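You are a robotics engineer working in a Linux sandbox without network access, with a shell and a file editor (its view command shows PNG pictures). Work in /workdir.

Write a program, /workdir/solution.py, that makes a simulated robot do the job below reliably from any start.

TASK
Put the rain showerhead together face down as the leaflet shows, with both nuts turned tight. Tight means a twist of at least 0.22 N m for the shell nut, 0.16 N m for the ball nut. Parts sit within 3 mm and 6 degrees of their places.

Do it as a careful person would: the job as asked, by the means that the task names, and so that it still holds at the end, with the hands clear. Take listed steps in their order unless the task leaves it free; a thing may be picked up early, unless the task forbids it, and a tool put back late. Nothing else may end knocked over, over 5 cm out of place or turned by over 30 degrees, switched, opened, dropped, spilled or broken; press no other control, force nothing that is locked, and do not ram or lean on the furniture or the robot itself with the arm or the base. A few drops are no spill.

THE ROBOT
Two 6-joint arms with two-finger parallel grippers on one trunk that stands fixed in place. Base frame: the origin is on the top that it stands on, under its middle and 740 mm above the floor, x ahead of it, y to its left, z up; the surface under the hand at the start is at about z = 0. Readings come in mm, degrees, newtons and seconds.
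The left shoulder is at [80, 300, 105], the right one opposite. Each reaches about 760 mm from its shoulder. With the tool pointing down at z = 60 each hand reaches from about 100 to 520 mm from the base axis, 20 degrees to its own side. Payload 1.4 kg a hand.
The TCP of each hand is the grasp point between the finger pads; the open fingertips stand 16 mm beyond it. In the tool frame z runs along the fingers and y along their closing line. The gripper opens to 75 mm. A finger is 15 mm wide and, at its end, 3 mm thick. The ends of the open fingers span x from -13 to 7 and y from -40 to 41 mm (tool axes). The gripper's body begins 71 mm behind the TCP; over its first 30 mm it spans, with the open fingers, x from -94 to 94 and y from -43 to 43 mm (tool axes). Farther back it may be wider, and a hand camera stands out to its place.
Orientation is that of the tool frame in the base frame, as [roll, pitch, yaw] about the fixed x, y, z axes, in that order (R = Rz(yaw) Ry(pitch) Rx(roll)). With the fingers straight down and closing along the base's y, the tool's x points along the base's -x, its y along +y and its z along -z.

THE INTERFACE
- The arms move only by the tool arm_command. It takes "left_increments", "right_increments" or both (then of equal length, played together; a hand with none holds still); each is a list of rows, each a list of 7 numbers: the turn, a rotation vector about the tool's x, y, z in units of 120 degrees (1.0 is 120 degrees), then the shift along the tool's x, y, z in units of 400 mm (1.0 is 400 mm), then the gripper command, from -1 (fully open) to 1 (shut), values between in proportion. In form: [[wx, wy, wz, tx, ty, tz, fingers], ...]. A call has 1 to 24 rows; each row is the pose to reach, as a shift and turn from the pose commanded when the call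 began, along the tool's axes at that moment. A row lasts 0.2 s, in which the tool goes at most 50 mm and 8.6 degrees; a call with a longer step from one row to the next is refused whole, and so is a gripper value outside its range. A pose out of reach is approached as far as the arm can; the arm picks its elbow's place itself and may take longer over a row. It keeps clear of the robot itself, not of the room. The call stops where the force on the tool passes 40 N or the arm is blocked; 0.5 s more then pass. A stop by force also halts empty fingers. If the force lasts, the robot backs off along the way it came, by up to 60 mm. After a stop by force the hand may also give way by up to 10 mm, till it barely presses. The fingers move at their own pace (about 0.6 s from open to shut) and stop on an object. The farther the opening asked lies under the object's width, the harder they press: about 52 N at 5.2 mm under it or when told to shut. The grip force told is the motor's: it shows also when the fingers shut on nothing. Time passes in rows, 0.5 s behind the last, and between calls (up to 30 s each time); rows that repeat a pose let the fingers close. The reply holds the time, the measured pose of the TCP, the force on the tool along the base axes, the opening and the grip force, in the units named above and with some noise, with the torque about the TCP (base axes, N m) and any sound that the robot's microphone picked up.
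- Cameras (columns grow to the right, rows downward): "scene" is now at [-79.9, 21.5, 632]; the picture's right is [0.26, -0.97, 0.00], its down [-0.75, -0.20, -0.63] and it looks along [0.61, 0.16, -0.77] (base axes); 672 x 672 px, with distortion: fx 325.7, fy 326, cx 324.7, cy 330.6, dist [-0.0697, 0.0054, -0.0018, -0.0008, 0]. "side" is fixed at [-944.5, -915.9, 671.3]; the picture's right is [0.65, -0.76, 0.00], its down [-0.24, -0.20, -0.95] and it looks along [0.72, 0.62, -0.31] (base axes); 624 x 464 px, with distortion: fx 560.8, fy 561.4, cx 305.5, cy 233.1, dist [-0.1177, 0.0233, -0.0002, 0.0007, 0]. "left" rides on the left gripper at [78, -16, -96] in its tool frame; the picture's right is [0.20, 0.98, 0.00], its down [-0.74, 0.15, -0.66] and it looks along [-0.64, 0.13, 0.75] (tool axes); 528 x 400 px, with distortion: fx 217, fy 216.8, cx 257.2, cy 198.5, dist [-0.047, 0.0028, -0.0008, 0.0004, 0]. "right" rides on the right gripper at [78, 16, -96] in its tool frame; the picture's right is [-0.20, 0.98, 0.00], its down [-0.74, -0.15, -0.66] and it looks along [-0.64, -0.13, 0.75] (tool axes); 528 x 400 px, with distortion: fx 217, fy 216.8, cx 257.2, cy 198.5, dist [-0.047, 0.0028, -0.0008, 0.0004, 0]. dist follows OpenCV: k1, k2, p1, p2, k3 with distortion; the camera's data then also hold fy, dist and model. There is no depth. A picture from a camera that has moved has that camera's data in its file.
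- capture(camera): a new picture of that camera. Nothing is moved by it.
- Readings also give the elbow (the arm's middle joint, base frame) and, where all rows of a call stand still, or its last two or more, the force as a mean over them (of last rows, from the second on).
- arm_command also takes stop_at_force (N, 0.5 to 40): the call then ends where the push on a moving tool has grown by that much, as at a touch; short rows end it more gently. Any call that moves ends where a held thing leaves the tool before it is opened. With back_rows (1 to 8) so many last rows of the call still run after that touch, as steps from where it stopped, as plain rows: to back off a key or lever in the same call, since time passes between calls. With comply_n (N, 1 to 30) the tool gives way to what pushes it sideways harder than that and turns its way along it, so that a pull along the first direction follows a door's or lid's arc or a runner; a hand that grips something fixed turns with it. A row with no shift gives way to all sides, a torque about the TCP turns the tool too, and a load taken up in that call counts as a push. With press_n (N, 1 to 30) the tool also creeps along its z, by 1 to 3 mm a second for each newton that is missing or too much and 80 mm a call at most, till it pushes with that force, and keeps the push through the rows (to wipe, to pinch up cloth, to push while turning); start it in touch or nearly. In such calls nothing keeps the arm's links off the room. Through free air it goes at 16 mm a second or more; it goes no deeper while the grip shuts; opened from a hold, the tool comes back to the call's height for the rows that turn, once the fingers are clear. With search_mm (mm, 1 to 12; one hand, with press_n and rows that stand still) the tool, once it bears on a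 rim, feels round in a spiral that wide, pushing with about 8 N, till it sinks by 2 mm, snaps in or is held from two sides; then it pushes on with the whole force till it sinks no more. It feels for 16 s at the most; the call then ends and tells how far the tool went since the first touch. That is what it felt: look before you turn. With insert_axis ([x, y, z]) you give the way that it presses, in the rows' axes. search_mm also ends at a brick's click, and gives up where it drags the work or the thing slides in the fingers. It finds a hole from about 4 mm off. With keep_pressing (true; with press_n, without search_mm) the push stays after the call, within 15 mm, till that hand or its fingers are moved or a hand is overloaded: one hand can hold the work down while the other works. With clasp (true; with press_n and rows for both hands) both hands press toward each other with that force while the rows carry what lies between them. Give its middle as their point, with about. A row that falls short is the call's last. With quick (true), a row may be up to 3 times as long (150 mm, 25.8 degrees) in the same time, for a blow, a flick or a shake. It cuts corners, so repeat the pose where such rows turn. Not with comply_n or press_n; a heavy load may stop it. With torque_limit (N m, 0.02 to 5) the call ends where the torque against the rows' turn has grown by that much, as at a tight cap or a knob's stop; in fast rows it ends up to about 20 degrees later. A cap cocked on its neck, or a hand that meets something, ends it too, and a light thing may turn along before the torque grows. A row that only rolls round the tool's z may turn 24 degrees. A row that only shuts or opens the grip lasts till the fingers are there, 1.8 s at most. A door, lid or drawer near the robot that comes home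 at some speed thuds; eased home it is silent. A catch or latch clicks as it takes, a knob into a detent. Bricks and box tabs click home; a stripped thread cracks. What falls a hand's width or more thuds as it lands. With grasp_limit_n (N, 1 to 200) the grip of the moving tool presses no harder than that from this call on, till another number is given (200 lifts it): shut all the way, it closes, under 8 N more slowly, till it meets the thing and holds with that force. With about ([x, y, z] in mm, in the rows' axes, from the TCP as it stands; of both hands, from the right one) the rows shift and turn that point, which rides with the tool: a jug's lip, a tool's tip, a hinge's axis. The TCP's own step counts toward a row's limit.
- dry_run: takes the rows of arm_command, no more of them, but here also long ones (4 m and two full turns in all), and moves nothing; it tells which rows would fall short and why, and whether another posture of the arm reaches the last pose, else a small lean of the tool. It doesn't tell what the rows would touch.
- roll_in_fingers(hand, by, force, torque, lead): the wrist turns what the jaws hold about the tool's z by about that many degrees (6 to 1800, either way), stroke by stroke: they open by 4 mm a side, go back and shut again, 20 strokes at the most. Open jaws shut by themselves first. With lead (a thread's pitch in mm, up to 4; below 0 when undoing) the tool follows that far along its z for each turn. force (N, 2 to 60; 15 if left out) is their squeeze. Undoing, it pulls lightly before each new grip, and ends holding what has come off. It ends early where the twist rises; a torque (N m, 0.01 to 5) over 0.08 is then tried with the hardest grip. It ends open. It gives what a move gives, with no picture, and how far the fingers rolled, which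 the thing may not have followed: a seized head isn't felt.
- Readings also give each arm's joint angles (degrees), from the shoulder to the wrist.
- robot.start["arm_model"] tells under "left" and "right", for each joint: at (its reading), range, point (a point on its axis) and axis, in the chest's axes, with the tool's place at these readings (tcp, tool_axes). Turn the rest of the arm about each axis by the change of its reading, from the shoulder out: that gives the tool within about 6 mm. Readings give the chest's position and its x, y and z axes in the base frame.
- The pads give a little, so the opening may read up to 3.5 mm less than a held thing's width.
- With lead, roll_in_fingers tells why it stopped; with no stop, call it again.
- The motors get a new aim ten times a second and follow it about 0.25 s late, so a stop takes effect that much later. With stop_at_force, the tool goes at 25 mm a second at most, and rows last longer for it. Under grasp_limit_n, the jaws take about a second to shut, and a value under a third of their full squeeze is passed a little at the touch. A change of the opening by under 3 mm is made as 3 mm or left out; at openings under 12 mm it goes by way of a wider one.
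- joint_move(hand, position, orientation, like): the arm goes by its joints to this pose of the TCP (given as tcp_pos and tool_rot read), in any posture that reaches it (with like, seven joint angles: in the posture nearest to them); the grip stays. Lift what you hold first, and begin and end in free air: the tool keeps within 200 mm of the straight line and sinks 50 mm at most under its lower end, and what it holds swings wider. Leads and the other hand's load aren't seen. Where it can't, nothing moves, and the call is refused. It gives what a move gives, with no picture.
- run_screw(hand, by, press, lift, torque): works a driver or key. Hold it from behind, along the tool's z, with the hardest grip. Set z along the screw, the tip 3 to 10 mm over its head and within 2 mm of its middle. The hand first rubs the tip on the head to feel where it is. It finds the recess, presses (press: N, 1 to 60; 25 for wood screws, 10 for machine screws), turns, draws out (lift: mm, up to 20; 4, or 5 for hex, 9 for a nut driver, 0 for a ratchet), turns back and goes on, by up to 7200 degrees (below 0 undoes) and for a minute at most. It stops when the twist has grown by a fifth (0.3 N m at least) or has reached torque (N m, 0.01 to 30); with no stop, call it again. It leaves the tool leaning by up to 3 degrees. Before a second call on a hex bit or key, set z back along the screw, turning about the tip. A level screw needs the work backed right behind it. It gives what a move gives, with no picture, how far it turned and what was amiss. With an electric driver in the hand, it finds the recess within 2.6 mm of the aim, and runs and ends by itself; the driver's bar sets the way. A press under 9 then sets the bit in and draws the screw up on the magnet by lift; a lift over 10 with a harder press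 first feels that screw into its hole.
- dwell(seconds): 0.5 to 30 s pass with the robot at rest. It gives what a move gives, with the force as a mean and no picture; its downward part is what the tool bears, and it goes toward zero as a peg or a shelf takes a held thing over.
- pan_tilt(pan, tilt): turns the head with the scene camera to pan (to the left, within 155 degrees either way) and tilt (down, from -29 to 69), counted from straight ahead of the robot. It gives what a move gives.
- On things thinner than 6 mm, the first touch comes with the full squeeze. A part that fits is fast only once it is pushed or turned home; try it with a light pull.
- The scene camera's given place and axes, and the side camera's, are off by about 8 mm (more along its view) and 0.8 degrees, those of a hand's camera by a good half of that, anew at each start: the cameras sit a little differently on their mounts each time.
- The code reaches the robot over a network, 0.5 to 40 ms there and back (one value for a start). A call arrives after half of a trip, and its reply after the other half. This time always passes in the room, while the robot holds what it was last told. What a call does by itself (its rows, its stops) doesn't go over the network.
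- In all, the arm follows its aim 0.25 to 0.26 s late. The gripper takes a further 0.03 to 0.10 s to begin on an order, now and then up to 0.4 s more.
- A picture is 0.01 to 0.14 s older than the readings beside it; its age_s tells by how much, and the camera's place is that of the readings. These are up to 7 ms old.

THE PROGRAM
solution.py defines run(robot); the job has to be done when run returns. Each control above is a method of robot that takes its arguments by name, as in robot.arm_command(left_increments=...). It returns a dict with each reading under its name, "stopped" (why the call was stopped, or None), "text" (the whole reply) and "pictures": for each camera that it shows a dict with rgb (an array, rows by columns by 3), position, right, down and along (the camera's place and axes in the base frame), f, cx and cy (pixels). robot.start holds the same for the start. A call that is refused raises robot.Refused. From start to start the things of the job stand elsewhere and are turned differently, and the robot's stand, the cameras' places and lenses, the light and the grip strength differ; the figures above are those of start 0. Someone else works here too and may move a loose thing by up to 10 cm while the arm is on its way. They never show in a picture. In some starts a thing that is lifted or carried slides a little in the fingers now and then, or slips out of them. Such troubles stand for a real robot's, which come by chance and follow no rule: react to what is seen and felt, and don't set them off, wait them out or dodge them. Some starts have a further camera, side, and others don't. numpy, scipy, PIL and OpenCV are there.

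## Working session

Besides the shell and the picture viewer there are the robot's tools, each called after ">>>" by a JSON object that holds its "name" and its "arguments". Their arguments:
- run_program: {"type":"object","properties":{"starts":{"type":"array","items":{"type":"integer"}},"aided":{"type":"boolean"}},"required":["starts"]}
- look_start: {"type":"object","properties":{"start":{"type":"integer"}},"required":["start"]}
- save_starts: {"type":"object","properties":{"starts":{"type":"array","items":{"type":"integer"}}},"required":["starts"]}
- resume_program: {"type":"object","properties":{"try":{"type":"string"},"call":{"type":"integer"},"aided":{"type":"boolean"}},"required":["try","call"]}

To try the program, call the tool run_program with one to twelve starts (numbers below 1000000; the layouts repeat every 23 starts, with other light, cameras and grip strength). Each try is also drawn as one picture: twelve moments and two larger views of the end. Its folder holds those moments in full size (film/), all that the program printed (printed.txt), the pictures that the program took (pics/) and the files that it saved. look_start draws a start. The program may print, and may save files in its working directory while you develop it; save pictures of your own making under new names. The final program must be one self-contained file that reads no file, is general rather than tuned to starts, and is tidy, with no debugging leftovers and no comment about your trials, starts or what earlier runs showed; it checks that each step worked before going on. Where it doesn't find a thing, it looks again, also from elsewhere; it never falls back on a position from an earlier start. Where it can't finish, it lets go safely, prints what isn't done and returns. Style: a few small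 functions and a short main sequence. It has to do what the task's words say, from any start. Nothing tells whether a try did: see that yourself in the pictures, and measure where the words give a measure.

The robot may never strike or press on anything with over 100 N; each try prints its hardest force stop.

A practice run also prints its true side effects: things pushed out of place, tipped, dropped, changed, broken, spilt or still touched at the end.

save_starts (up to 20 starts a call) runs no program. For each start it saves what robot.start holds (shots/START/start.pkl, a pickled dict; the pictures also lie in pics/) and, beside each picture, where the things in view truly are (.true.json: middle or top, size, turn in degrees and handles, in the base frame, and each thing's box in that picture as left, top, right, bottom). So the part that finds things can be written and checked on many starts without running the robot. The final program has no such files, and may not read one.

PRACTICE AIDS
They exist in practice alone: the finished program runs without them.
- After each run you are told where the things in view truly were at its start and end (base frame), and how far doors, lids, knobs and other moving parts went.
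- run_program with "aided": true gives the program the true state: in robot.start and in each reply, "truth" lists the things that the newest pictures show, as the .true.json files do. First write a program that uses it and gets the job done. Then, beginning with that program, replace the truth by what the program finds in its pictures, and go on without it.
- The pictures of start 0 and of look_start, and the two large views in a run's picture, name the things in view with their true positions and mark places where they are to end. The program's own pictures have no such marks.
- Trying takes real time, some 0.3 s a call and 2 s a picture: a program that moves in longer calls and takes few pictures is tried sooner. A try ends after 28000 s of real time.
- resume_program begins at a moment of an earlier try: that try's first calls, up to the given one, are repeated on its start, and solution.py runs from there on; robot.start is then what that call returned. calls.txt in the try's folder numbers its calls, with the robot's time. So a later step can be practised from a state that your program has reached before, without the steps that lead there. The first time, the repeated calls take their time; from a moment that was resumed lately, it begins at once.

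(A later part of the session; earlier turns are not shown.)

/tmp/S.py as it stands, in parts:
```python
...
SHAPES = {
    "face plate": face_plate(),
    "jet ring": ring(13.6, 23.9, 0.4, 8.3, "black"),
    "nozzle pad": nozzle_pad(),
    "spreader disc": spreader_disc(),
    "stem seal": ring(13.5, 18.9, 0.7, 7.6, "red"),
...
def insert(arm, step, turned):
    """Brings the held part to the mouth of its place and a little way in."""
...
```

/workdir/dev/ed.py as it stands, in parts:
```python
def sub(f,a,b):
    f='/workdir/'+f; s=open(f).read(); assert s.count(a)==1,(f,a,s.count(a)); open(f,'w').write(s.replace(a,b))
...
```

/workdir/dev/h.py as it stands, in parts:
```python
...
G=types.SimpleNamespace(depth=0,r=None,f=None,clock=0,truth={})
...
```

```bash
cd /workdir && cat src/h_assembly.py; cat dev/full.py dev/h.py dev/sm.py dev/ed.py
```

```text
from g_handling import *

# ---------------------------------------------------------------- assembly

# The height of a part's underside where it meets its place and where it is home, the part that
# it is centred on there, how far from the axis that is, and a nut's length of thread and torque.
Step = namedtuple("Step", "name mouth seat host beside thread torque", defaults=("face plate", 0, 0, 0))
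STEPS = [
    Step("jet ring", 76, 3),
    *[Step("nozzle pad", 9, 3, beside=48)] * 6,
    Step("spreader disc", 75, 11.5),
    Step("stem seal", 76, 26),
    Step("back shell", 55.5, 13.5),
    Step("shell nut", 76, 48.5, thread=6, torque=0.22),
    Step("flow limiter", 76, 68),
    Step("ball seat", 80, 76, "flow limiter"),
    Step("ball joint", 86, 82, "ball seat"),
    Step("ball nut", 121, 67, "ball joint", thread=5, torque=0.16),
    Step("inlet strainer", 121, 113, "ball joint"),
]


def place_at(world, step, turned, height):
    """The pose of a step's part with its underside at that height."""
    T = world.plate.pose() @ upright(UP * height, turned) @ pose([step.beside, 0, 0])
    host = next(part for part in world.parts if part.name == step.host)
    if host is not world.plate and height > step.mouth - 30:
        T[:2, 3] = apply(host.pose(), UP * host.shape.height)[:2]
    return T


def free_turns(world, step):
    if step.beside:
        taken = [bearing(part.T[:3, 3]) for part in world.done if part.name == step.name]
        return [turned for turned in range(0, 360, 60) if all(abs(wrap(turned - other)) > 30 for other in taken)]
    return range(0, 360, SHAPES[step.name].period or 20)


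def best_turn(arm, part, held, step):
    """The cost and the turn on the plate at which a part, held like this, is best brought to its place."""
    world, balls = arm.world, gripper_balls(25)

    def cost(turned, height):
        T = place_at(world, step, turned, height) @ inverse(held)
        centres = apply(inverse(world.plate.pose()) @ T, balls[:, :3])
        to_stem = (np.maximum(norm(centres[:, :2]) - 13, centres[:, 2] - 76) - balls[:, 3]).min() if step.beside else 99
        return awkwardness(arm, T, 30, [part, *world.assembly()]) + 15 * max(5 - to_stem, 0)

    return min((max(cost(turned, step.mouth + 15), cost(turned, step.seat)), turned) for turned in free_turns(world, step))


def fetch(part, step):
    """Takes the part in a grasp that suits its place, by way of a handier spot if need be; gives the arm."""
    for limit in (75, 100, 130):
        grasp = choose_grasp(part, (15, 25, 0, 35), lambda arm, held: best_turn(arm, part, held, step)[0])
        if grasp.cost < limit:
            return pick(part, grasp)
        put_aside(part)
    raise Trouble(f"there is no way to hold the {part.name}")


def watch(helper, height):
    """Points the idle hand's camera at the work from the other side."""
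    helper.fingers = -1.0
    for beside, facing in ((160, 45), (190, 45), (220, 45), (250, 50)):
        T = pointing(WORK_SPOT + [70, -beside * helper.inward, 100 + 0.4 * height], facing * helper.inward, 38)
        if helper.room(helper.joints_to(T), 75) > 25:
            return helper.travel(T)


def look_at_work(arm, *parts):
    """Looks with both hands' cameras; gives what either of them has found."""
    parts = [part for part in arm.world.assembly() if part not in parts] + list(parts)
    return arm.look(*parts) + other_arm(arm).look(*parts)


def jostled(world, distance):
    world.plate.loosen([distance, distance, 0, 0, 0, distance])


def insert(arm, step, turned):
    """Brings the held part to the mouth of its place and a little way in."""
    world, part = arm.world, arm.load
    depth = 2 if part.name == "stem seal" else min(step.mouth - step.seat, 7)
    for attempt in range(8):
        arm.poise(*holding(arm, place_at(world, step, turned, step.mouth)), 4, 3)
        look_at_work(arm, part)
        aside = pose(heading(144 * attempt) * 0.8 * (attempt > 1))
        T, point = holding(arm, aside @ place_at(world, step, turned, step.mouth))
        arm.poise(T, point, 4, 0.25)
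        sunk = -arm.dip(T, point, beyond=depth + 2)
        if sunk < 0.6 * depth:
            sunk = -arm.press(T, point, 6)
        if sunk > 0.6 * depth:
            return
        jostled(world, 0.7)
        part.loosen([0.4, 0.4, 0.6, 1.5, 1.5, 1])
    raise Trouble(f"the {part.name} would not go in")


def slide_home(arm, step, turned):
    """Takes the held part down to its seat, or a nut to its thread."""
    world, part = arm.world, arm.load
    for force in (7, 11, 15):
        T, point = holding(arm, place_at(world, step, turned, step.seat + step.thread))
        if step.mouth - step.seat > 20:
            arm.straight(raised(T, 11), 8, free=False)
            jostled(world, 1.5)
            part.loosen([0.3, 0.3, 0.3, 1, 1, 1])
            look_at_work(arm, part)
            T, point = holding(arm, place_at(world, step, turned, step.seat + step.thread))
        if arm.height_over(T, point) > 1:
            arm.straight(T, 5, free=False)
        if arm.press(T, point, force) < 1.5:
            return


def misfit(part, step):
    """How far the part is beside its place, how far over its seat and how far askew."""
    turned = bearing(part.T[:3, 0])
    place = upright(UP * step.seat, turned - wrap(turned, 60) * bool(part.shape.period)) @ pose([step.beside, 0, 0])
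    miss = difference(place, part.T)
    return norm(miss[:2]), miss[2], norm(miss[3:])


def inspect(arm, part):
    """Backs off from a part on the plate and sees where it is."""
    arm.rise(part.position()[2] + part.shape.height + 35)
    jostled(arm.world, 1.5)
    if part not in look_at_work(arm, part):
        part.forget()
        raise Trouble(f"the {part.name} is not where it was put")


def put_on(part, step):
    world = part.world
    arm = fetch(part, step)
    turned = best_turn(arm, part, part.T, step)[1]
    arm.travel(holding(arm, place_at(world, step, turned, max(step.mouth + 15, 30 if step.beside else 90)))[0])
    watch(other_arm(arm), step.mouth)
    check_load(arm)
    jostled(world, 1)
    if not world.observe(arm.picture, arm.camera, world.assembly()):
        raise Trouble("the face plate is not where it was")
    insert(arm, step, turned)
    if part.name != "stem seal":
        slide_home(arm, step, turned)
    let_go(arm, world.plate)
    inspect(arm, part)
    return arm


def over_stem(arm, twist, height):
    """The tool pose that points straight down the stem, with the fingertips at that height."""
    centre = arm.world.plate.position() * [1, 1, 0]
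    return pointing(centre + UP * height, bearing(centre - arm.base) + twist) @ pose(-TIP)


def push_seal(arm, seal, step):
    """Pushes the tight seal down the stem with a fingertip on either side."""
    arm.fingers = 1 - 29 / 37.5
    arm.straight(over_stem(arm, 0, 93))
    for force in (22, 30):
        look_at_work(arm, seal)
        arm.poise(over_stem(arm, 0, seal.T[2, 3] + 8), TIP, 5, 0.5)
        T = over_stem(arm, 0, step.seat + 8)
        arm.straight(T, 5, free=False)
        left = arm.press(T, TIP, force)
        seal.reset(pose(UP * (step.seat + max(left, 0))), [0.3, 0.3, 2, 3, 3, 0], seal.parent)
        jostled(arm.world, 1.5)
        if left < 1:
            break
    arm.open(50)
    inspect(arm, seal)


def screw(arm, nut, step):
    """Turns the nut home and tight, stroke by stroke. Pressed on the table, the work holds against it."""
    world, grip = arm.world, GRIPS[nut.name]
    rest(other_arm(arm))
    arm.fingers = 1 - (grip.width + grip.play) / 37.5
    for _ in range(14):
        arm.follow(eased(arm.q, arm.joints_to(over_stem(arm, wrap(bearing(-arm.pose()[:3, 0]) - bearing(world.plate.position() - arm.base)), nut.T[2, 3] + grip.height + 7)))
                   + turning(arm, 100, nut.T[2, 3] + grip.height + 7))
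        jostled(world, 2.5)
        if nut not in arm.look(nut, *world.done):
            raise Trouble(f"the {nut.name} is out of sight")
        close_on(arm, nut, bearing(world.plate.position() - arm.base) + 100, 0)
        for twist in (35, -30, -100):
            torque = wring(arm, twist, nut.T[2, 3] + grip.height)
            if torque > step.torque + 0.12:
                break
        arm.relax()
        arm.open(grip.width + grip.play)
        nut.reset(pose(UP * max(nut.T[2, 3] - 0.7, step.seat)), [0.2, 0.2, 0.7, 0.5, 0.5, 0], world.plate)
        if torque > step.torque + 0.12:
            return inspect(arm, nut)
    raise Trouble(f"the {nut.name} does not get tight")


def turning(arm, twist, height):
    """The joint angles on the way round the stem to that twist."""
    start = wrap(bearing(-arm.pose()[:3, 0]) - bearing(arm.world.plate.position() - arm.base))
    return [arm.joints_to(over_stem(arm, each, height)) for each in np.linspace(start, twist, int(abs(twist - start) / 10) + 2)]


def wring(arm, twist, height):
    """Turns the hand round the stem while it presses down; gives the torque that it meets."""
    path = turning(arm, twist, height)
    aims = [arm.led(q, sides) + arm.pressing(q, TIP, 12) for q, sides in zip(path[1:], np.sign(np.diff(path, axis=0)))]
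    arm.play(aims + aims[-1:], quick=True)
    return (path[-1] - arm.q)[5] * STIFFNESS[5]


def fit(world, step):
    part = min((part for part in world.parts if part.name == step.name and part not in world.done),
               key=lambda part: (not part.known, norm(part.position() - WORK_SPOT)))
    if not part.known:
        raise Trouble(f"the {part.name} is nowhere to be seen")
    arm = put_on(part, step)
    if misfit(part, step)[0] < 2.5:
        if part.name == "stem seal":
            push_seal(arm, part, step)
        elif step.thread:
            screw(arm, part, step)
    beside, above, askew = misfit(part, step)
    if beside > 2.5 or abs(above) > 2.2 or askew > 5:
        raise Trouble(f"the {part.name} does not sit right")
    turned = bearing(part.T[:3, 0])
    part.assume(world.plate, upright(UP * step.seat, turned) @ pose([step.beside, 0, 0]), [0.4, 0.4, 0.3, 0.5, 0.5, LOOSE])
    world.done.append(part)
    if part.name == "back shell":
        world.plate.shape = face_plate(covered=True)


def set_up(world):
    """Clears the work spot and brings the face plate there."""
    plate = world.plate
    if not plate.known:
        raise Trouble("the face plate is nowhere to be seen")
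    if norm(plate.position() - WORK_SPOT) > 35:
        for part in world.parts[1:]:
            if part.known and not part.parent and norm(part.position() - WORK_SPOT) < 95 + part.shape.radius:
                put_aside(part)
        move(plate, {arm: (0, WORK_SPOT) for arm in world.arms})


def recover(world):
    """Empties both hands and finds whatever has gone astray."""
    for arm in world.arms:
        if arm.load and not grips(arm, arm.load):
            arm.load.forget()
            arm.load = None
        if not arm.load:
            arm.open(arm.gap + 12)
        arm.rise(160 if norm((arm.position() - WORK_SPOT)[:2]) < 80 else 70)
        if arm.load:
            rest(other_arm(arm))
            set_down(arm, free_spot(arm, arm.load)[1])
    search(world)


def carry_out(world, step):
    for attempt in range(5):
        try:
            if attempt:
                recover(world)
            set_up(world)
            fit(world, step)
            return True
        except (Trouble, world.head.robot.Refused) as trouble:
            print(f"{step.name}: {trouble}")
    return False


def run(robot):
    world = World()
    world.head = Head(world, robot)
    for hand in BASES:
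        Arm(world, robot, hand)
    survey(world)
    for index, step in enumerate(STEPS):
        if not carry_out(world, step):
            print("Not fitted:", ", ".join(step.name for step in STEPS[index:]))
            break
    for arm in world.arms:
        rest(arm)
"whole job with tracing; dev/ck.txt names a checkpoint to go on from"
from h import *
S=module()
def run(robot):
    r=hook(S,robot); ck=open('/workdir/dev/ck.txt').read().strip(); co=S.carry_out; t0=time.time()
    def c(w,step):
        G.w=w; checkpoint(w,step.name); return co(w,step)
    S.carry_out=c
    try:
        if ck:
            ck,*n=ck.split(); w=restore('/workdir/runs/'+ck)
            for step in S.STEPS[len(w.done):][:int(n[0]) if n else 99]:
                if not c(w,step): break
        else: S.run(r)
        r.pan_tilt(pan=0,tilt=60); r.capture(camera='scene')
    except Exception: say(traceback.format_exc())
    for p in G.w.parts[1:]: say('END',p,p in G.w.done,rel(p))
    say('TIME real',time.time()-t0,'cpu',time.process_time())
"dev harness: tracing, truth comparison, checkpoints"
import os; os.environ['OMP_NUM_THREADS']=os.environ['OPENBLAS_NUM_THREADS']='1'
import sys,pickle,time,glob,traceback,types,numpy as np,cv2
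sys.path[:0]=['/workdir/dev']
from rec import Rec
cv2.setNumThreads(1)
np.set_printoptions(precision=1,suppress=True,linewidth=200)
def source():
    import re
    return '\n'.join(re.sub(r'^from [a-z]_\w+ import \*\n','',open(f).read(),flags=re.M) for f in sorted(glob.glob('/workdir/src/?_*.py')))
def module(text=None):
    S=types.ModuleType('S'); sys.modules['S']=S; text=text or source(); f=os.path.abspath('S.py') if 'runs' in os.getcwd() else '/tmp/S.py'
    open(f,'w').write(text); exec(compile(text,f,'exec'),S.__dict__); return S
G=types.SimpleNamespace(depth=0,r=None,f=None,clock=0,truth={})
def say(*a):
    print(f'{G.r.n:4d}{G.clock:5.0f} '+' '*G.depth+' '.join(map(short,a)),file=G.f,flush=True)
def short(a):
    if isinstance(a,np.ndarray): return str(a[:3,3] if a.shape==(4,4) else a if a.size<10 else '..')
    if isinstance(a,float): return f'{a:.2f}'
    if hasattr(a,'mouth'): return a.name.replace(' ','_')
    if isinstance(a,(tuple,list)): return '('+','.join(map(short,a[:5]))+')'
    if hasattr(a,'hand'): return a.hand[0].upper()
    if hasattr(a,'name') and isinstance(a.name,str): return a.name.replace(' ','_')
    return str(a) if isinstance(a,(str,int,bool,type(None),np.bool_,np.integer)) else '.'
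def trace(owner,name,before=False,extra=None):
    fn=getattr(owner,name,None)
    if fn is None: return
    def w(*a,**k):
        if before: say('>'+name,*a,*k.values())
        G.depth+=1; n=G.r.n
        try: r=fn(*a,**k)
        except Exception as e:
            G.depth-=1
            if not getattr(e,'told',0): say('!'+name,repr(e)); e.told=1
            raise
        G.depth-=1
        if not before or r is not None or extra: say(name,*([] if before else [*a,*k.values()]),'=',r,f'[{G.r.n-n}]',*(extra(*a,**k) if extra else []))
        return r
    setattr(owner,name,w)
def true(part):
    T=[t for t in G.r.truth or [] if t['name']==part.name]
    if not T: return None
    c=part.pose()[:3]@np.r_[part.shape.middle,1]; return min(T,key=lambda t:np.linalg.norm(c-t['centre']))
def cmp(part):
    t=true(part); c=part.pose()[:3]@np.r_[part.shape.middle,1]; tilt=np.degrees(np.arccos(min(1,part.pose()[2,2])))
    return f"{part.name}: est {c} tilt {tilt:.1f}"+(f" true {np.array(t['centre']).astype(int)} y{t['yaw']:.0f} t{t['tilt']}" if t else '')
def rel(part):
    t,p=true(part),true(part.world.plate)
    if not(t and p): return 'no truth'
    return f"TRUE r {np.linalg.norm(np.subtract(t['centre'],p['centre'])[:2]):.1f} z {t['foot_top_z']} y{t['yaw']:.0f} t{t['tilt']} plate {p['centre'][:2]} y{p['yaw']:.0f}"
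def hook(S,robot):
    r=G.r=Rec(robot); G.f=open('trace.txt','w'); G.S=S
    call=S.Arm.call
    def c(s,control,**k):
        G.reply=rep=call(s,control,**k); G.clock=rep['clock']
        for l in rep['text'].split('\n'):
            if not l.startswith(('left_','right_','clock','chest','head','left joints','right joints')): say('TEXT',l)
        return rep
    S.Arm.call=c
    follow=S.Arm.follow
    def fo(s,path,free=True,**k):
        q0,a0=s.q,s.aim; res=follow(s,path,free,**k)
        r.note('move',dict(hand=s.hand,q0=q0,a0=a0,path=np.array(path),aim=s.aim,q=s.q,free=free,load=s.load and s.load.name)); return res
    S.Arm.follow=fo
    match=S.World.match; G.ms=[]
    def m(s,pic,cam,part,*a,**k):
        f=match(s,pic,cam,part,*a,**k)
        if f: G.ms.append((part,f))
        return f
    S.World.match=m
    observe=S.World.observe
    def o(s,pic,cam,parts,*a,**k):
        G.ms=[]; seen=observe(s,pic,cam,parts,*a,**k)
        if parts: say('look',cam.parent if hasattr(cam.parent,'hand') else 'S',*[f"{'' if p in seen else '#'}{p.name.split()[0][:2]}{p.name.split()[1][:4]}:{f.agreement:.2f}/{f.surprise:.0f}"+(f'/c{f.colour:.1f}' if f.colour<.8 else '') for p,f in G.ms])
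        r.note('seen',[(p.name,p in seen,f.T,f.marks.astype(np.float32),f.agreement) for p,f in G.ms]); return seen
    S.World.observe=o
    trace(S.Arm,'poise',extra=lambda s,T,p,*a,**k:[s.wrist_correction(T,p)[1]])
    trace(S.Arm,'dip',extra=lambda s,T,p,*a,**k:[s.wrist_correction(T,p)[1],np.array(G.reply[s.hand+'_wrist_force']),cmp(s.load) if s.load else ''])
    trace(S.Arm,'press',extra=lambda s,T,p,*a,**k:[s.wrist_correction(T,p)[1],cmp(s.load) if s.load else ''])
    trace(S.Arm,'shut',extra=lambda s,f:[s.gap,G.reply[s.hand+'_gripper_force']])
    trace(S.Arm,'travel',extra=lambda s,T:[s.position()-T[:3,3]])
    for n in 'pick set_down insert slide_home push_seal fit screw move survey search drag recover inspect'.split(): trace(S,n,True)
    for n in 'choose_grasp'.split(): trace(S,n)
    trace(S,'misfit',extra=lambda p,s:[rel(p)])
    trace(S,'wring',extra=lambda a,t,h:['Mz',G.reply[a.hand+'_moment'][2],'tip',S.apply(a.pose(),S.TIP),a.gap,rel(a.world.assembly()[-1])])
    disc=S.discover
    def d(eye,*a,**k):
        m=eye.world.missing(); disc(eye,*a,**k); r.note('cam',eye.camera.pose())
        for p in m:
            if p.known: say('FOUND',cmp(p))
    S.discover=d
    return r
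def checkpoint(world,tag=''):
    class P(pickle.Pickler):
        def persistent_id(s,o): return 'robot' if o is G.r else 'none' if isinstance(o,G.S.Picture) else ('shape',[k for k,v in G.S.SHAPES.items() if v is o][0]) if isinstance(o,G.S.Shape) else None
    P(open(f'ck_{G.r.n}.pkl','wb')).dump(world); say('CHECKPOINT',G.r.n,tag)
def restore(f):
    class U(pickle.Unpickler):
        def persistent_load(s,i): return G.r if i=='robot' else None if i=='none' else sys.modules['S'].SHAPES[i[1]]
    if G.r: G.r.n=int(f.split('_')[-1][:-4])
    return U(open(f,'rb')).load()
def aided_world(S,r):
    w=S.World(); arms=[S.Arm(w,r,h) for h in S.BASES]; T=list(r.truth)
    def more():
        for t in r.truth:
            if not any(u['name']==t['name'] and (t['name']!='nozzle pad' or S.norm(np.subtract(u['centre'],t['centre']))<40) for u in T): T.append(t)
    for a in arms: a.set_aim(a.q-[0,4,0,0,0,0]); S.calibrate_mount(a); more()
    for a in arms: S.rest(a); a.look(); more()
    for t in T:
        p=S.Part(w,t['name']); p.known=True; w.parts.append(p); p.reset(S.upright(np.array(t['centre'])*[1,1,0],t['yaw']),[1,1,.1,.05,.05,2])
        if t['name']=='face plate': w.plate=p
    for a in arms:
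        for az,tw,lean,rad in ((40,-40,5,230),(25,50,20,260),(-15,20,0,230),(10,-50,20,280)):
            a.travel(S.pointing(a.base+S.heading(az*a.inward)*rad+S.UP*140,(az+tw)*a.inward,lean))
            a.look(*sorted([p for p in w.parts if S.norm(p.position()-a.camera.position())<480],key=lambda p:(p.shape.colour in(None,'black'),S.norm(p.position()-a.camera.position()))))
        S.rest(a); say(a,a.errors[0],a.parent.T[:3,3]-a.base)
    return w
def refresh(part):
    t=[t for t in G.r.truth if t['name']==part.name]
    if t and np.linalg.norm(np.subtract(t[0]['centre'][:2],part.position()[:2]))>15: part.reset(G.S.upright(np.array(t[0]['centre'])*[1,1,0],t[0]['yaw']),[1,1,.1,.05,.05,2]); say('refreshed',part)
"summary of traced runs"
import sys,re,glob
for d in sorted(sum([glob.glob(f'/workdir/runs/{a}' if '_' in a else f'/workdir/runs/{a}_start*') for a in sys.argv[1:]],[])):
    L=open(d+'/trace.txt').read().split('\n'); E=[l for l in L if ' END ' in l]
    print('==',d[14:],'done',sum('True' in l for l in E),*[l for l in L if 'TIME' in l])
    step=''; tries=[]
    for l in L:
        if '>insert' in l: tries.append([l.split()[4].split('_')[1][:4],0]); on=1
        elif tries and on and re.search(r'slide_home|inspect|!',l): on=0
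        elif tries and on and ' dip ' in l: tries[-1][1]+=1
        if re.search(r' !|TEXT|Error',l): print('  ',' '.join(l.split())[:190])
    print('   tries',' '.join(f'{a}{b}' for a,b in tries))
def sub(f,a,b):
    f='/workdir/'+f; s=open(f).read(); assert s.count(a)==1,(f,a,s.count(a)); open(f,'w').write(s.replace(a,b))
def between(f,a,b,new):
    "replaces from the start of a up to the start of b (or the end)"
    f='/workdir/'+f; s=open(f).read(); i=s.index(a); j=s.index(b,i+1) if b else len(s); open(f,'w').write(s[:i]+new+s[j:])
```

```bash
cd /workdir && python dev/sm.py 040; grep -A25 Traceback runs/040_start5/trace.txt | head -40; cat dev/see.py dev/rec.py; df -h /workdir | tail -1; du -sh runs
```

```text
== 040_start0 done 10  614  808 TIME real 740.25 cpu 27.28
   394 518 !fit Trouble('the nozzle pad does not sit right')
   434 574 !pick Trouble('the spreader disc is not in the hand')
   506 664 TEXT right hand out of reach, approached as far as the arm can: row 2 (row 2: the arm would meet the other arm; short by 3.0 mm and 0.0 degrees)
   507 664 !push_seal Trouble('the right arm stopped: out of reach')
   575 758 !fit Trouble('the face plate is not where it was')
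   IndexError: list index out of range
   tries ring1 pad7 pad1 pad1 pad1 pad1 pad1 pad1 disc1 seal1 seal2 shel1
== 040_start1 done 1  719  859 TIME real 788.76 cpu 21.07
   234 296 !insert Trouble('the nozzle pad would not go in')
   357 439 !insert Trouble('the nozzle pad would not go in')
   487 589 !insert Trouble('the nozzle pad would not go in')
   611 732 !insert Trouble('the nozzle pad would not go in')
   715 852 !insert Trouble('the nozzle pad would not go in')
   tries ring1 pad8 pad8 pad8 pad8 pad8
== 040_start2 done 0  221  289 TIME real 221.56 cpu 27.87
   38 56 !pick Trouble('the spreader disc is not where it was')
   48 70 !pick Trouble('the spreader disc is not where it was')
   58 84 !pick Trouble('the spreader disc is not where it was')
   68 98 !pick Trouble('the spreader disc is not where it was')
   216 281 TEXT stopped in row 9 (right hand): the held thing left the tool; the commanded pose is now the measured one
   217 282 !slide_home Trouble('the right arm stopped: stopped in row 9 (right hand): the held thing left the tool; the commanded pose is now the measured one')
   tries ring1
== 040_start3 done 0  486  582 TIME real 443.53 cpu 51.58
   149 197 !fit Trouble('the jet ring does not sit right')
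   163 222 TEXT stopped in row 4 (right hand): the held thing left the tool; the commanded pose is now the measured one
   164 223 !pick Trouble('the right arm stopped: stopped in row 4 (right hand): the held thing left the tool; the commanded pose is now the measured one')
   272 346 !fit Trouble('the jet ring is nowhere to be seen')
   378 464 !fit Trouble('the jet ring is nowhere to be seen')
   484 582 !fit Trouble('the jet ring is nowhere to be seen')
   tries ring1
== 040_start4 done 0  123  169 TIME real 137.18 cpu 11.40
   96 135 !set_down Trouble('the face plate is not in the hand')
   99 141 !set_down Trouble('the face plate is not in the hand')
   101 143 !set_down Trouble('the face plate is not in the hand')
   108 151 !set_down Trouble('the face plate is not where it was')
   120 166 !pick Trouble('the face plate is not where it was')
   tries 
== 040_start5 done 10  453  608 TIME real 512.52 cpu 26.48
   90 130 !pick Trouble('the jet ring is not where it was')
   IndexError: list index out of range
   tries ring1 pad1 pad1 pad1 pad1 pad1 pad1 disc1 seal1 shel1
 453  608 Traceback (most recent call last):
  File "/workdir/dev/full.py", line 14, in run
    else: S.run(r)
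          ~~~~~^^^
  File "/workdir/runs/040_start5/S.py", line 1553, in run
    if not carry_out(world, step):
           ~~~~~~~~~^^^^^^^^^^^^^
  File "/workdir/dev/full.py", line 7, in c
    G.w=w; checkpoint(w,step.name); return co(w,step)
           ~~~~~~~~~~^^^^^^^^^^^^^
  File "/workdir/dev/h.py", line 96, in checkpoint
    P(open(f'ck_{G.r.n}.pkl','wb')).dump(world); say('CHECKPOINT',G.r.n,tag)
    ~~~~~~~~~~~~~~~~~~~~~~~~~~~~~~~~~~~~^^^^^^^
  File "/workdir/dev/h.py", line 95, in persistent_id
    def persistent_id(s,o): return 'robot' if o is G.r else 'none' if isinstance(o,G.S.Picture) else ('shape',[k for k,v in G.S.SHAPES.items() if v is o][0]) if isinstance(o,G.S.Shape) else None
                                                                                                              ~~~~~~~~~~~~~~~~~~~~~~~~~~~~~~~~~~~~~~~~~~~^^^
IndexError: list index out of range

 453  608 END jet_ring True TRUE r 0.0 z [3.0, 12.0] y-166 t0 plate [230.0, -2.0] y160
 453  608 END nozzle_pad True TRUE r 48.7 z [3.0, 23.0] y100 t0 plate [230.0, -2.0] y160
 453  608 END nozzle_pad True TRUE r 48.7 z [3.0, 23.0] y-19 t0 plate [230.0, -2.0] y160
 453  608 END nozzle_pad True TRUE r 48.9 z [3.0, 23.0] y39 t0 plate [230.0, -2.0] y160
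 453  608 END nozzle_pad True TRUE r 49.6 z [3.0, 23.0] y-80 t0 plate [230.0, -2.0] y160
 453  608 END nozzle_pad True TRUE r 49.0 z [3.0, 23.0] y-141 t0 plate [230.0, -2.0] y160
 453  608 END nozzle_pad True TRUE r 49.4 z [3.0, 23.0] y160 t0 plate [230.0, -2.0] y160
 453  608 END spreader_disc True TRUE r 1.4 z [12.0, 26.0] y-81 t0 plate [230.0, -2.0] y160
"usage: see.py RUN n[:name] ... -> m1.png ; overlays of the fits in the pictures of these calls"
import sys; sys.path.insert(0,'/workdir/dev')
from h import *
from rec import load,pics
from plot import grid
S=module()
def crop(pic,fits,focus,size=400,pad=1.3,flip=True,dots=True):
    if focus:
        px=np.vstack([pic.marks(f[2],f[3])[0] for f in focus]); c=(px.min(0)+px.max(0))/2; z=size/(np.ptp(px,axis=0).max()*pad+10)
    else: c=pic.size/2; z=size/pic.size.max()
    s=-z if flip else z
    M=np.array([[s,0,size/2-s*c[0]],[0,s,size/2-s*c[1]]])
    im=cv2.warpAffine((255*np.clip(pic.rgb[...,::-1]/255,0,1)**.7).astype(np.uint8),M,(size,size),flags=cv2.INTER_CUBIC)
    for f in fits if dots else []:
        for u in pic.marks(f[2],f[3])[0]@M[:,:2].T+M[:,2]: cv2.circle(im,tuple(np.int32(u*16)),14,(0,255,0) if f[1] else (0,0,255),-1,cv2.LINE_AA,4)
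    return im
if __name__=='__main__':
    run=sys.argv[1]; run=run if '/' in run else sorted(glob.glob(f'/workdir/runs/*{run}' if '_' in run else f'/workdir/runs/*_start{run}'))[-1]
    opt=dict(a.split('=') for a in sys.argv[2:] if '=' in a); A=[(a+':').split(':')[:2] for a in sys.argv[2:] if '=' not in a]; N={int(a) for a,_ in A}
    P={p['n']:p for p in pics(run,lambda n,t,c:n in N)}; F={}
    for e in load(run):
        if e['name']=='seen': F.setdefault(e['n'],[]).extend(e['data'])
    ims=[]
    for n,name in A:
        p=P[int(n)]; fits=F.get(int(n),[]); pic=S.Picture(p['pic'])
        im=crop(pic,fits,[f for f in fits if name!='all' and name in f[0]],int(opt.get('size',400)),float(opt.get('pad',1.3)),p['cam']!='scene',int(opt.get('dots',1)))
        cv2.putText(im,f"{n} {p['cam']}",(3,15),0,.5,(0,255,255)); ims.append(im)
    cv2.imwrite('/workdir/m1.png',grid(ims,min(len(ims),int(opt.get('n',4)))))
"""dev only: wraps the robot and logs every call"""
import pickle, time
class Rec:
    def __init__(s,robot):
        s._r=robot; s.start=robot.start; s.Refused=robot.Refused; s.n=0; s.truth=robot.start.get('truth')
        s.f=open('calls.pkl','wb'); s.t0=time.time(); s.note('start',s._slim(robot.start))
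    def _slim(s,r):
        d={k:v for k,v in r.items() if k!='pictures'}
        d['pictures']={c:{k:v for k,v in p.items() if k!='rgb'} for c,p in r.get('pictures',{}).items()}
        return d
    def note(s,tag,data):
        pickle.dump(dict(n=s.n,name=tag,data=data,t=time.time()-s.t0),s.f); s.f.flush()
    def __getattr__(s,name):
        fn=getattr(s._r,name)
        def call(**kw):
            s.n+=1
            r=fn(**kw)
            if r.get('truth') is not None: s.truth=r['truth']
            s.note(name,dict(args=kw,reply=s._slim(r)))
            for p in r.get('pictures',{}).values(): p['n']=s.n
            return r
        return call
def load(run):
    out=[]
    with open(run+'/calls.pkl','rb') as f:
        while True:
            try: out.append(pickle.load(f))
            except (EOFError,pickle.UnpicklingError): return out
def pics(run,want=None):
    "pictures with the last readings before them"
    import cv2,glob,os
    files=sorted(glob.glob(run+'/pics/*.png'),key=lambda f:int(os.path.basename(f).split('_')[0])); files=[f for f in files if not os.path.basename(f).startswith('000_')]
    L=load(run); last=L[0]['data']; out=[]; hist=[last]; tag=None; files=files[-sum(e['name']=='capture' for e in L):]
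    for e in L[1:]:
        if e['name']=='tag': tag=e['data']
        if not isinstance(e['data'],dict) or 'reply' not in e['data']: continue
        r=e['data']['reply']
        if 'clock' in r: last=r; hist.append(r)
        if e['name']=='capture':
            c=e['data']['args']['camera']; p=dict(r['pictures'][c]); p['n']=e['n']
            f=files[len(out)]; assert c in os.path.basename(f)
            if want is None or want(e['n'],tag,c): p['rgb']=cv2.imread(f)[...,::-1].copy()
            out.append(dict(cam=c,pic=p,read=last,hist=hist[-12:],file=f,truth=r.get('truth'),n=e['n'],tag=tag))
    return out
/dev/vda        252G  3.1G   79G   4% /
952M	runs
```

```bash
cd /workdir && python - <<'E'
import sys; sys.path.insert(0,'dev')
from ed import *
sub('dev/h.py',"if isinstance(o,G.S.Shape) else None","if isinstance(o,G.S.Shape) and any(v is o for v in G.S.SHAPES.values()) else None")
E
awk '$1>=105 && $1<=180' runs/040_start1/trace.txt | cut -c1-260
```

```text
 105  153  look L jering:0.91/1
 105  153  look L faplat:0.55/2
 105  153  >insert L jet_ring 340
 106  154   poise L [232.9  -2.2  96.2] [ 1.  -0.  20.6] 4 3 = None [1] [2.  1.3 0.8]
 107  154   look L faplat:0.54/2 jering:0.91/0
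 108  154   look R faplat:0.54/4 jering:0.82/9
 113  160   poise L [232.9  -3.4  94.9] [ 1.8 -0.2 19.3] 4 0.25 = None [5] [3.8 0.1 0.1]
 114  162   dip L [232.9  -3.4  94.9] [ 1.8 -0.2 19.3] 9 = -8.74 [1] [-8.8  0.1 -0.1] [-0.3  2.7 -0.5] jet ring: est [234.   -5.7  71.2] tilt 1.8 true [233 -10  72] y-88 t1
 114  162  >slide_home L jet_ring 340
 116  165   look L #faplat:0.37/1 jering:0.56/19
 117  165   look R faplat:0.45/1 jering:0.59/5
 120  169   press L [232.6  -5.1  21.5] [ 1.8  0.2 18.8] 7 = 3.72 [2] [ 4.4 -1.8  2.3] jet ring: est [234.7  -5.2  11. ] tilt 0.9 true [233 -10  12] y-88 t2
 122  171   look L faplat:0.43/6 jering:0.86/6
 123  171   look R faplat:0.46/6 jering:0.57/1
 126  175   press L [233.6  -4.7  20.9] [ 1.3 -0.2 18.1] 11 = 2.40 [2] [ 3.6 -1.3 -0.3] jet ring: est [233.8  -6.   10.5] tilt 0.5 true [233 -11  11] y-88 t1
 128  176   look L faplat:0.51/0 jering:0.74/1
 129  176   look R faplat:0.47/2 jering:0.68/0
 132  181   press L [233.7  -5.7  20.7] [ 1.3 -0.2 17.9] 15 = 2.47 [2] [ 4.2 -1.4 -0.9] jet ring: est [233.3  -7.1  11. ] tilt 0.6 true [233 -11  11] y-88 t1
 133  182  >inspect L jet_ring
 135  184   look L faplat:0.49/1 jering:0.59/4
 136  184   look R faplat:0.56/1 jering:0.49/24
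 136  184  misfit jet_ring jet_ring = (0.23,1.25,2.23) [0] TRUE r 1.0 z [3.0, 12.0] y-88 t0 plate [234.0, -11.0] y-91
 136  184  misfit jet_ring jet_ring = (0.23,1.25,2.23) [0] TRUE r 1.0 z [3.0, 12.0] y-88 t0 plate [234.0, -11.0] y-91
 136  184 CHECKPOINT 136 nozzle pad
 136  184 >fit . nozzle_pad
 136  184  choose_grasp nozzle_pad (15,25,0,35) . = (19.63,-9.45,0,R) [0]
 136  184  >pick nozzle_pad (19.63,-9.45,0,R)
 137  188   travel L [249.3 316.6 140. ] = None [1] [-2.1  1.2 -1.2]
 138  191   travel R [ 302.2 -126.4   63.7] = None [1] [ 0.1 -1.3 -0.1]
 139  191   look R nopad:0.90/0 nopad:0.86/1 fllimi:0.89/0
 139  191   look R nopad:0.87/0
 140  193   poise R [ 302.7 -126.6   26.6] [ 0.  0. 16.] 6 5 = None [1] [ 5.3  1.6 -0.8]
 141  193   look R nopad:0.92/0
 142  194   poise R [ 303.3 -126.    26.5] [ 0.  0. 16.] 6 0.80 = None [1] [ 5.2 -0.4 -0.2]
 143  195   dip R [ 303.3 -126.    26. ] [ 0.  0. 16.] = -0.54 [1] [-0.7 -0.9 -0.2] [-3.2 -2.2 -0.5] 
 144  198   shut R 6 = None [1] 10.70 20.00
 146  199   look R nopad:0.88/6
 146  199  pick = R [10]
 147  203  travel R [278.4 -22.2  54.9] = None [1] [ 0.2 -1.5 -2.3]
 148  207  travel L [300.  220.  103.6] = None [1] [ 1.5  3.7 -0.7]
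 149  207  look R nopad:0.79/3
 149  207  look R #faplat:0.39/3 jering:0.57/8
 149  207  >insert R nozzle_pad 0
 150  208   poise R [278.9 -23.7  33.9] [-1.1  0.1 24.7] 4 3 = None [1] [4.8 0.6 0.1]
 151  208   look R #faplat:0.42/2 jering:0.55/8 nopad:0.90/2
 152  208   look L faplat:0.50/2 jering:0.62/3 nopad:0.87/5
 153  210   poise R [280.  -22.3  32.5] [-0.1  0.3 23.2] 4 0.25 = None [1] [ 5.9  0.2 -0.1]
 154  211   dip R [280.  -22.3  32.5] [-0.1  0.3 23.2] 8 = 0.06 [1] [ 0.1 -0.  -0. ] [-3.3 -3.4  3.9] nozzle pad: est [279.6 -22.5  19.1] tilt 0.2 true [281 -28  19] y-19 t1
 156  214   press R [280.  -22.3  32.5] [-0.1  0.3 23.2] 6 = 0.09 [2] [ 0.7 -0.5  0. ] nozzle pad: est [279.3 -22.7  19.8] tilt 0.2 true [281 -28  19] y-19 t1
 157  215   poise R [280.  -22.3  32.5] [-0.1  0.3 23.2] 4 3 = None [1] [1.2 0.  0. ]
 158  215   look R faplat:0.42/3 jering:0.57/1 nopad:0.92/1
 159  215   look L faplat:0.52/0 jering:0.64/1 nopad:0.84/7
 163  220   poise R [279.7 -21.7  33.5] [-0.9  0.1 24.2] 4 0.25 = None [4] [ 2.4 -0.   0.1]
 164  222   dip R [279.7 -21.7  33.5] [-0.9  0.1 24.2] 8 = -1.20 [1] [-1.3 -0.1  0.1] [-2.8 -4.2  3.8] nozzle pad: est [279.5 -21.9  17.8] tilt 0.3 true [281 -27  19] y-19 t0
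 166  225   press R [279.7 -21.7  33.5] [-0.9  0.1 24.2] 6 = -1.09 [2] [-0.8 -0.1  0. ] nozzle pad: est [279.6 -21.8  18.2] tilt 0.4 true [281 -27  19] y-19 t0
 167  226   poise R [279.7 -21.7  33.5] [-0.9  0.1 24.2] 4 3 = None [1] [ 3.5 -0.6 -0.3]
 168  226   look R #faplat:0.42/1 jering:0.52/6 nopad:0.85/2
 169  226   look L faplat:0.52/1 jering:0.64/1 nopad:0.78/4
 175  233   poise R [279.7 -22.7  33.3] [-0.9  0.2 24. ] 4 0.25 = None [6] [4.  0.1 0.1]
 176  234   dip R [279.7 -22.7  33.3] [-0.9  0.2 24. ] 8 = -0.58 [1] [-0.6  0.1  0.1] [-6.  -5.8  3.2] nozzle pad: est [279.6 -22.7  18.5] tilt 0.2 true [281 -28  19] y-19 t0
 178  237   press R [279.7 -22.7  33.3] [-0.9  0.2 24. ] 6 = -0.64 [2] [-0.2  0.3 -0. ] nozzle pad: est [279.8 -22.5  18.8] tilt 0.1 true [281 -28  19] y-19 t0
 179  239   poise R [279.5 -22.   33.3] [-0.9  0.2 24. ] 4 3 = None [1] [ 2.6 -0.1 -0.5]
 180  239   look R faplat:0.43/2 jering:0.55/3 nopad:0.86/2
```

```bash
cd /workdir && grep -n "faplat\|face.plate" runs/040_start1/trace.txt | cut -c1-200 | head -40; python dev/see.py 040_start1 107:plate 108:plate 151:plate 152:plate size=600 n=2 pad=1.05
```

```text
4:  12   13  FOUND face plate: est [354.3  78.1  38. ] tilt 0.0 true [368  69  38] y-60 t0
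23:  18   22  look L nopad:0.83/1 nopad:0.94/2 spdisc:0.98/1 faplat:0.57/1 bajoin:0.70/2 jering:0.93/2 bashel:0.95/2
26:  20   25  look L instra:0.93/0 shnut:0.96/4 nopad:0.85/5 nopad:0.98/1 faplat:0.66/1 spdisc:0.96/0 bajoin:0.76/0 jering:0.95/0 banut:0.97/0
28:  22   28  look L stseal:0.96/1 nopad:0.87/2 nopad:0.97/2 nopad:0.83/0 faplat:0.58/1 bajoin:0.79/1 jering:0.91/1
33:  27   36  look R fllimi:0.88/1 stseal:0.88/1 nopad:0.71/5 nopad:0.79/0 nopad:0.81/0 nopad:0.73/1 nopad:0.73/1 nopad:0.74/0 faplat:0.57/0
35:  29   38  look R fllimi:0.90/0 baseat:0.89/3 nopad:0.89/1 nopad:0.94/1 nopad:0.89/1 nopad:0.79/1 faplat:0.62/0 jering:0.91/0
37:  31   41  look R baseat:0.97/1 stseal:0.94/2 nopad:0.91/1 nopad:0.84/1 nopad:0.81/0 nopad:0.82/1 nopad:0.91/1 nopad:0.89/0 faplat:0.51/1
47:  36   50   look L nopad:0.97/1 faplat:0.57/2 nopad:0.82/0
67:  52   75   look R nopad:0.85/1 nopad:0.90/0 faplat:0.53/2
82:  67   96 >move face_plate .
83:  67   96  choose_grasp face_plate (15,25,0,35,42) . = (10.67,-36.24,15,L) [0]
84:  67   96  >pick face_plate (10.67,-36.24,15,L)
87:  70  101   look L faplat:0.59/1
89:  73  104   look L faplat:0.54/1
94:  80  113   look L faplat:0.56/1
98:  82  116   look L faplat:0.51/0
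100:  85  121   dip L [229.2   2.8  72.8] [16.4 -0.3 71. ] 2 = 0.53 [1] [-0.3  8.1  1.2] [-0.6  1.5  0.8] face plate: est [234.4  -5.6  38.5] tilt 1.5 true [233 -10  38] y-91 t0
101:  88  125   look L faplat:0.57/1
117: 105  153  look L faplat:0.55/2
120: 107  154   look L faplat:0.54/2 jering:0.91/0
121: 108  154   look R faplat:0.54/4 jering:0.82/9
125: 116  165   look L #faplat:0.37/1 jering:0.56/19
126: 117  165   look R faplat:0.45/1 jering:0.59/5
128: 122  171   look L faplat:0.43/6 jering:0.86/6
129: 123  171   look R faplat:0.46/6 jering:0.57/1
131: 128  176   look L faplat:0.51/0 jering:0.74/1
132: 129  176   look R faplat:0.47/2 jering:0.68/0
135: 135  184   look L faplat:0.49/1 jering:0.59/4
136: 136  184   look R faplat:0.56/1 jering:0.49/24
157: 149  207  look R #faplat:0.39/3 jering:0.57/8
160: 151  208   look R #faplat:0.42/2 jering:0.55/8 nopad:0.90/2
161: 152  208   look L faplat:0.50/2 jering:0.62/3 nopad:0.87/5
166: 158  215   look R faplat:0.42/3 jering:0.57/1 nopad:0.92/1
167: 159  215   look L faplat:0.52/0 jering:0.64/1 nopad:0.84/7
172: 168  226   look R #faplat:0.42/1 jering:0.52/6 nopad:0.85/2
173: 169  226   look L faplat:0.52/1 jering:0.64/1 nopad:0.78/4
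178: 180  239   look R faplat:0.43/2 jering:0.55/3 nopad:0.86/2
179: 181  239   look L faplat:0.51/0 jering:0.65/1 nopad:0.87/4
184: 188  247   look R faplat:0.44/1 jering:0.59/2 nopad:0.90/2
185: 189  247   look L faplat:0.49/0 jering:0.64/1 nopad:0.78/3
```

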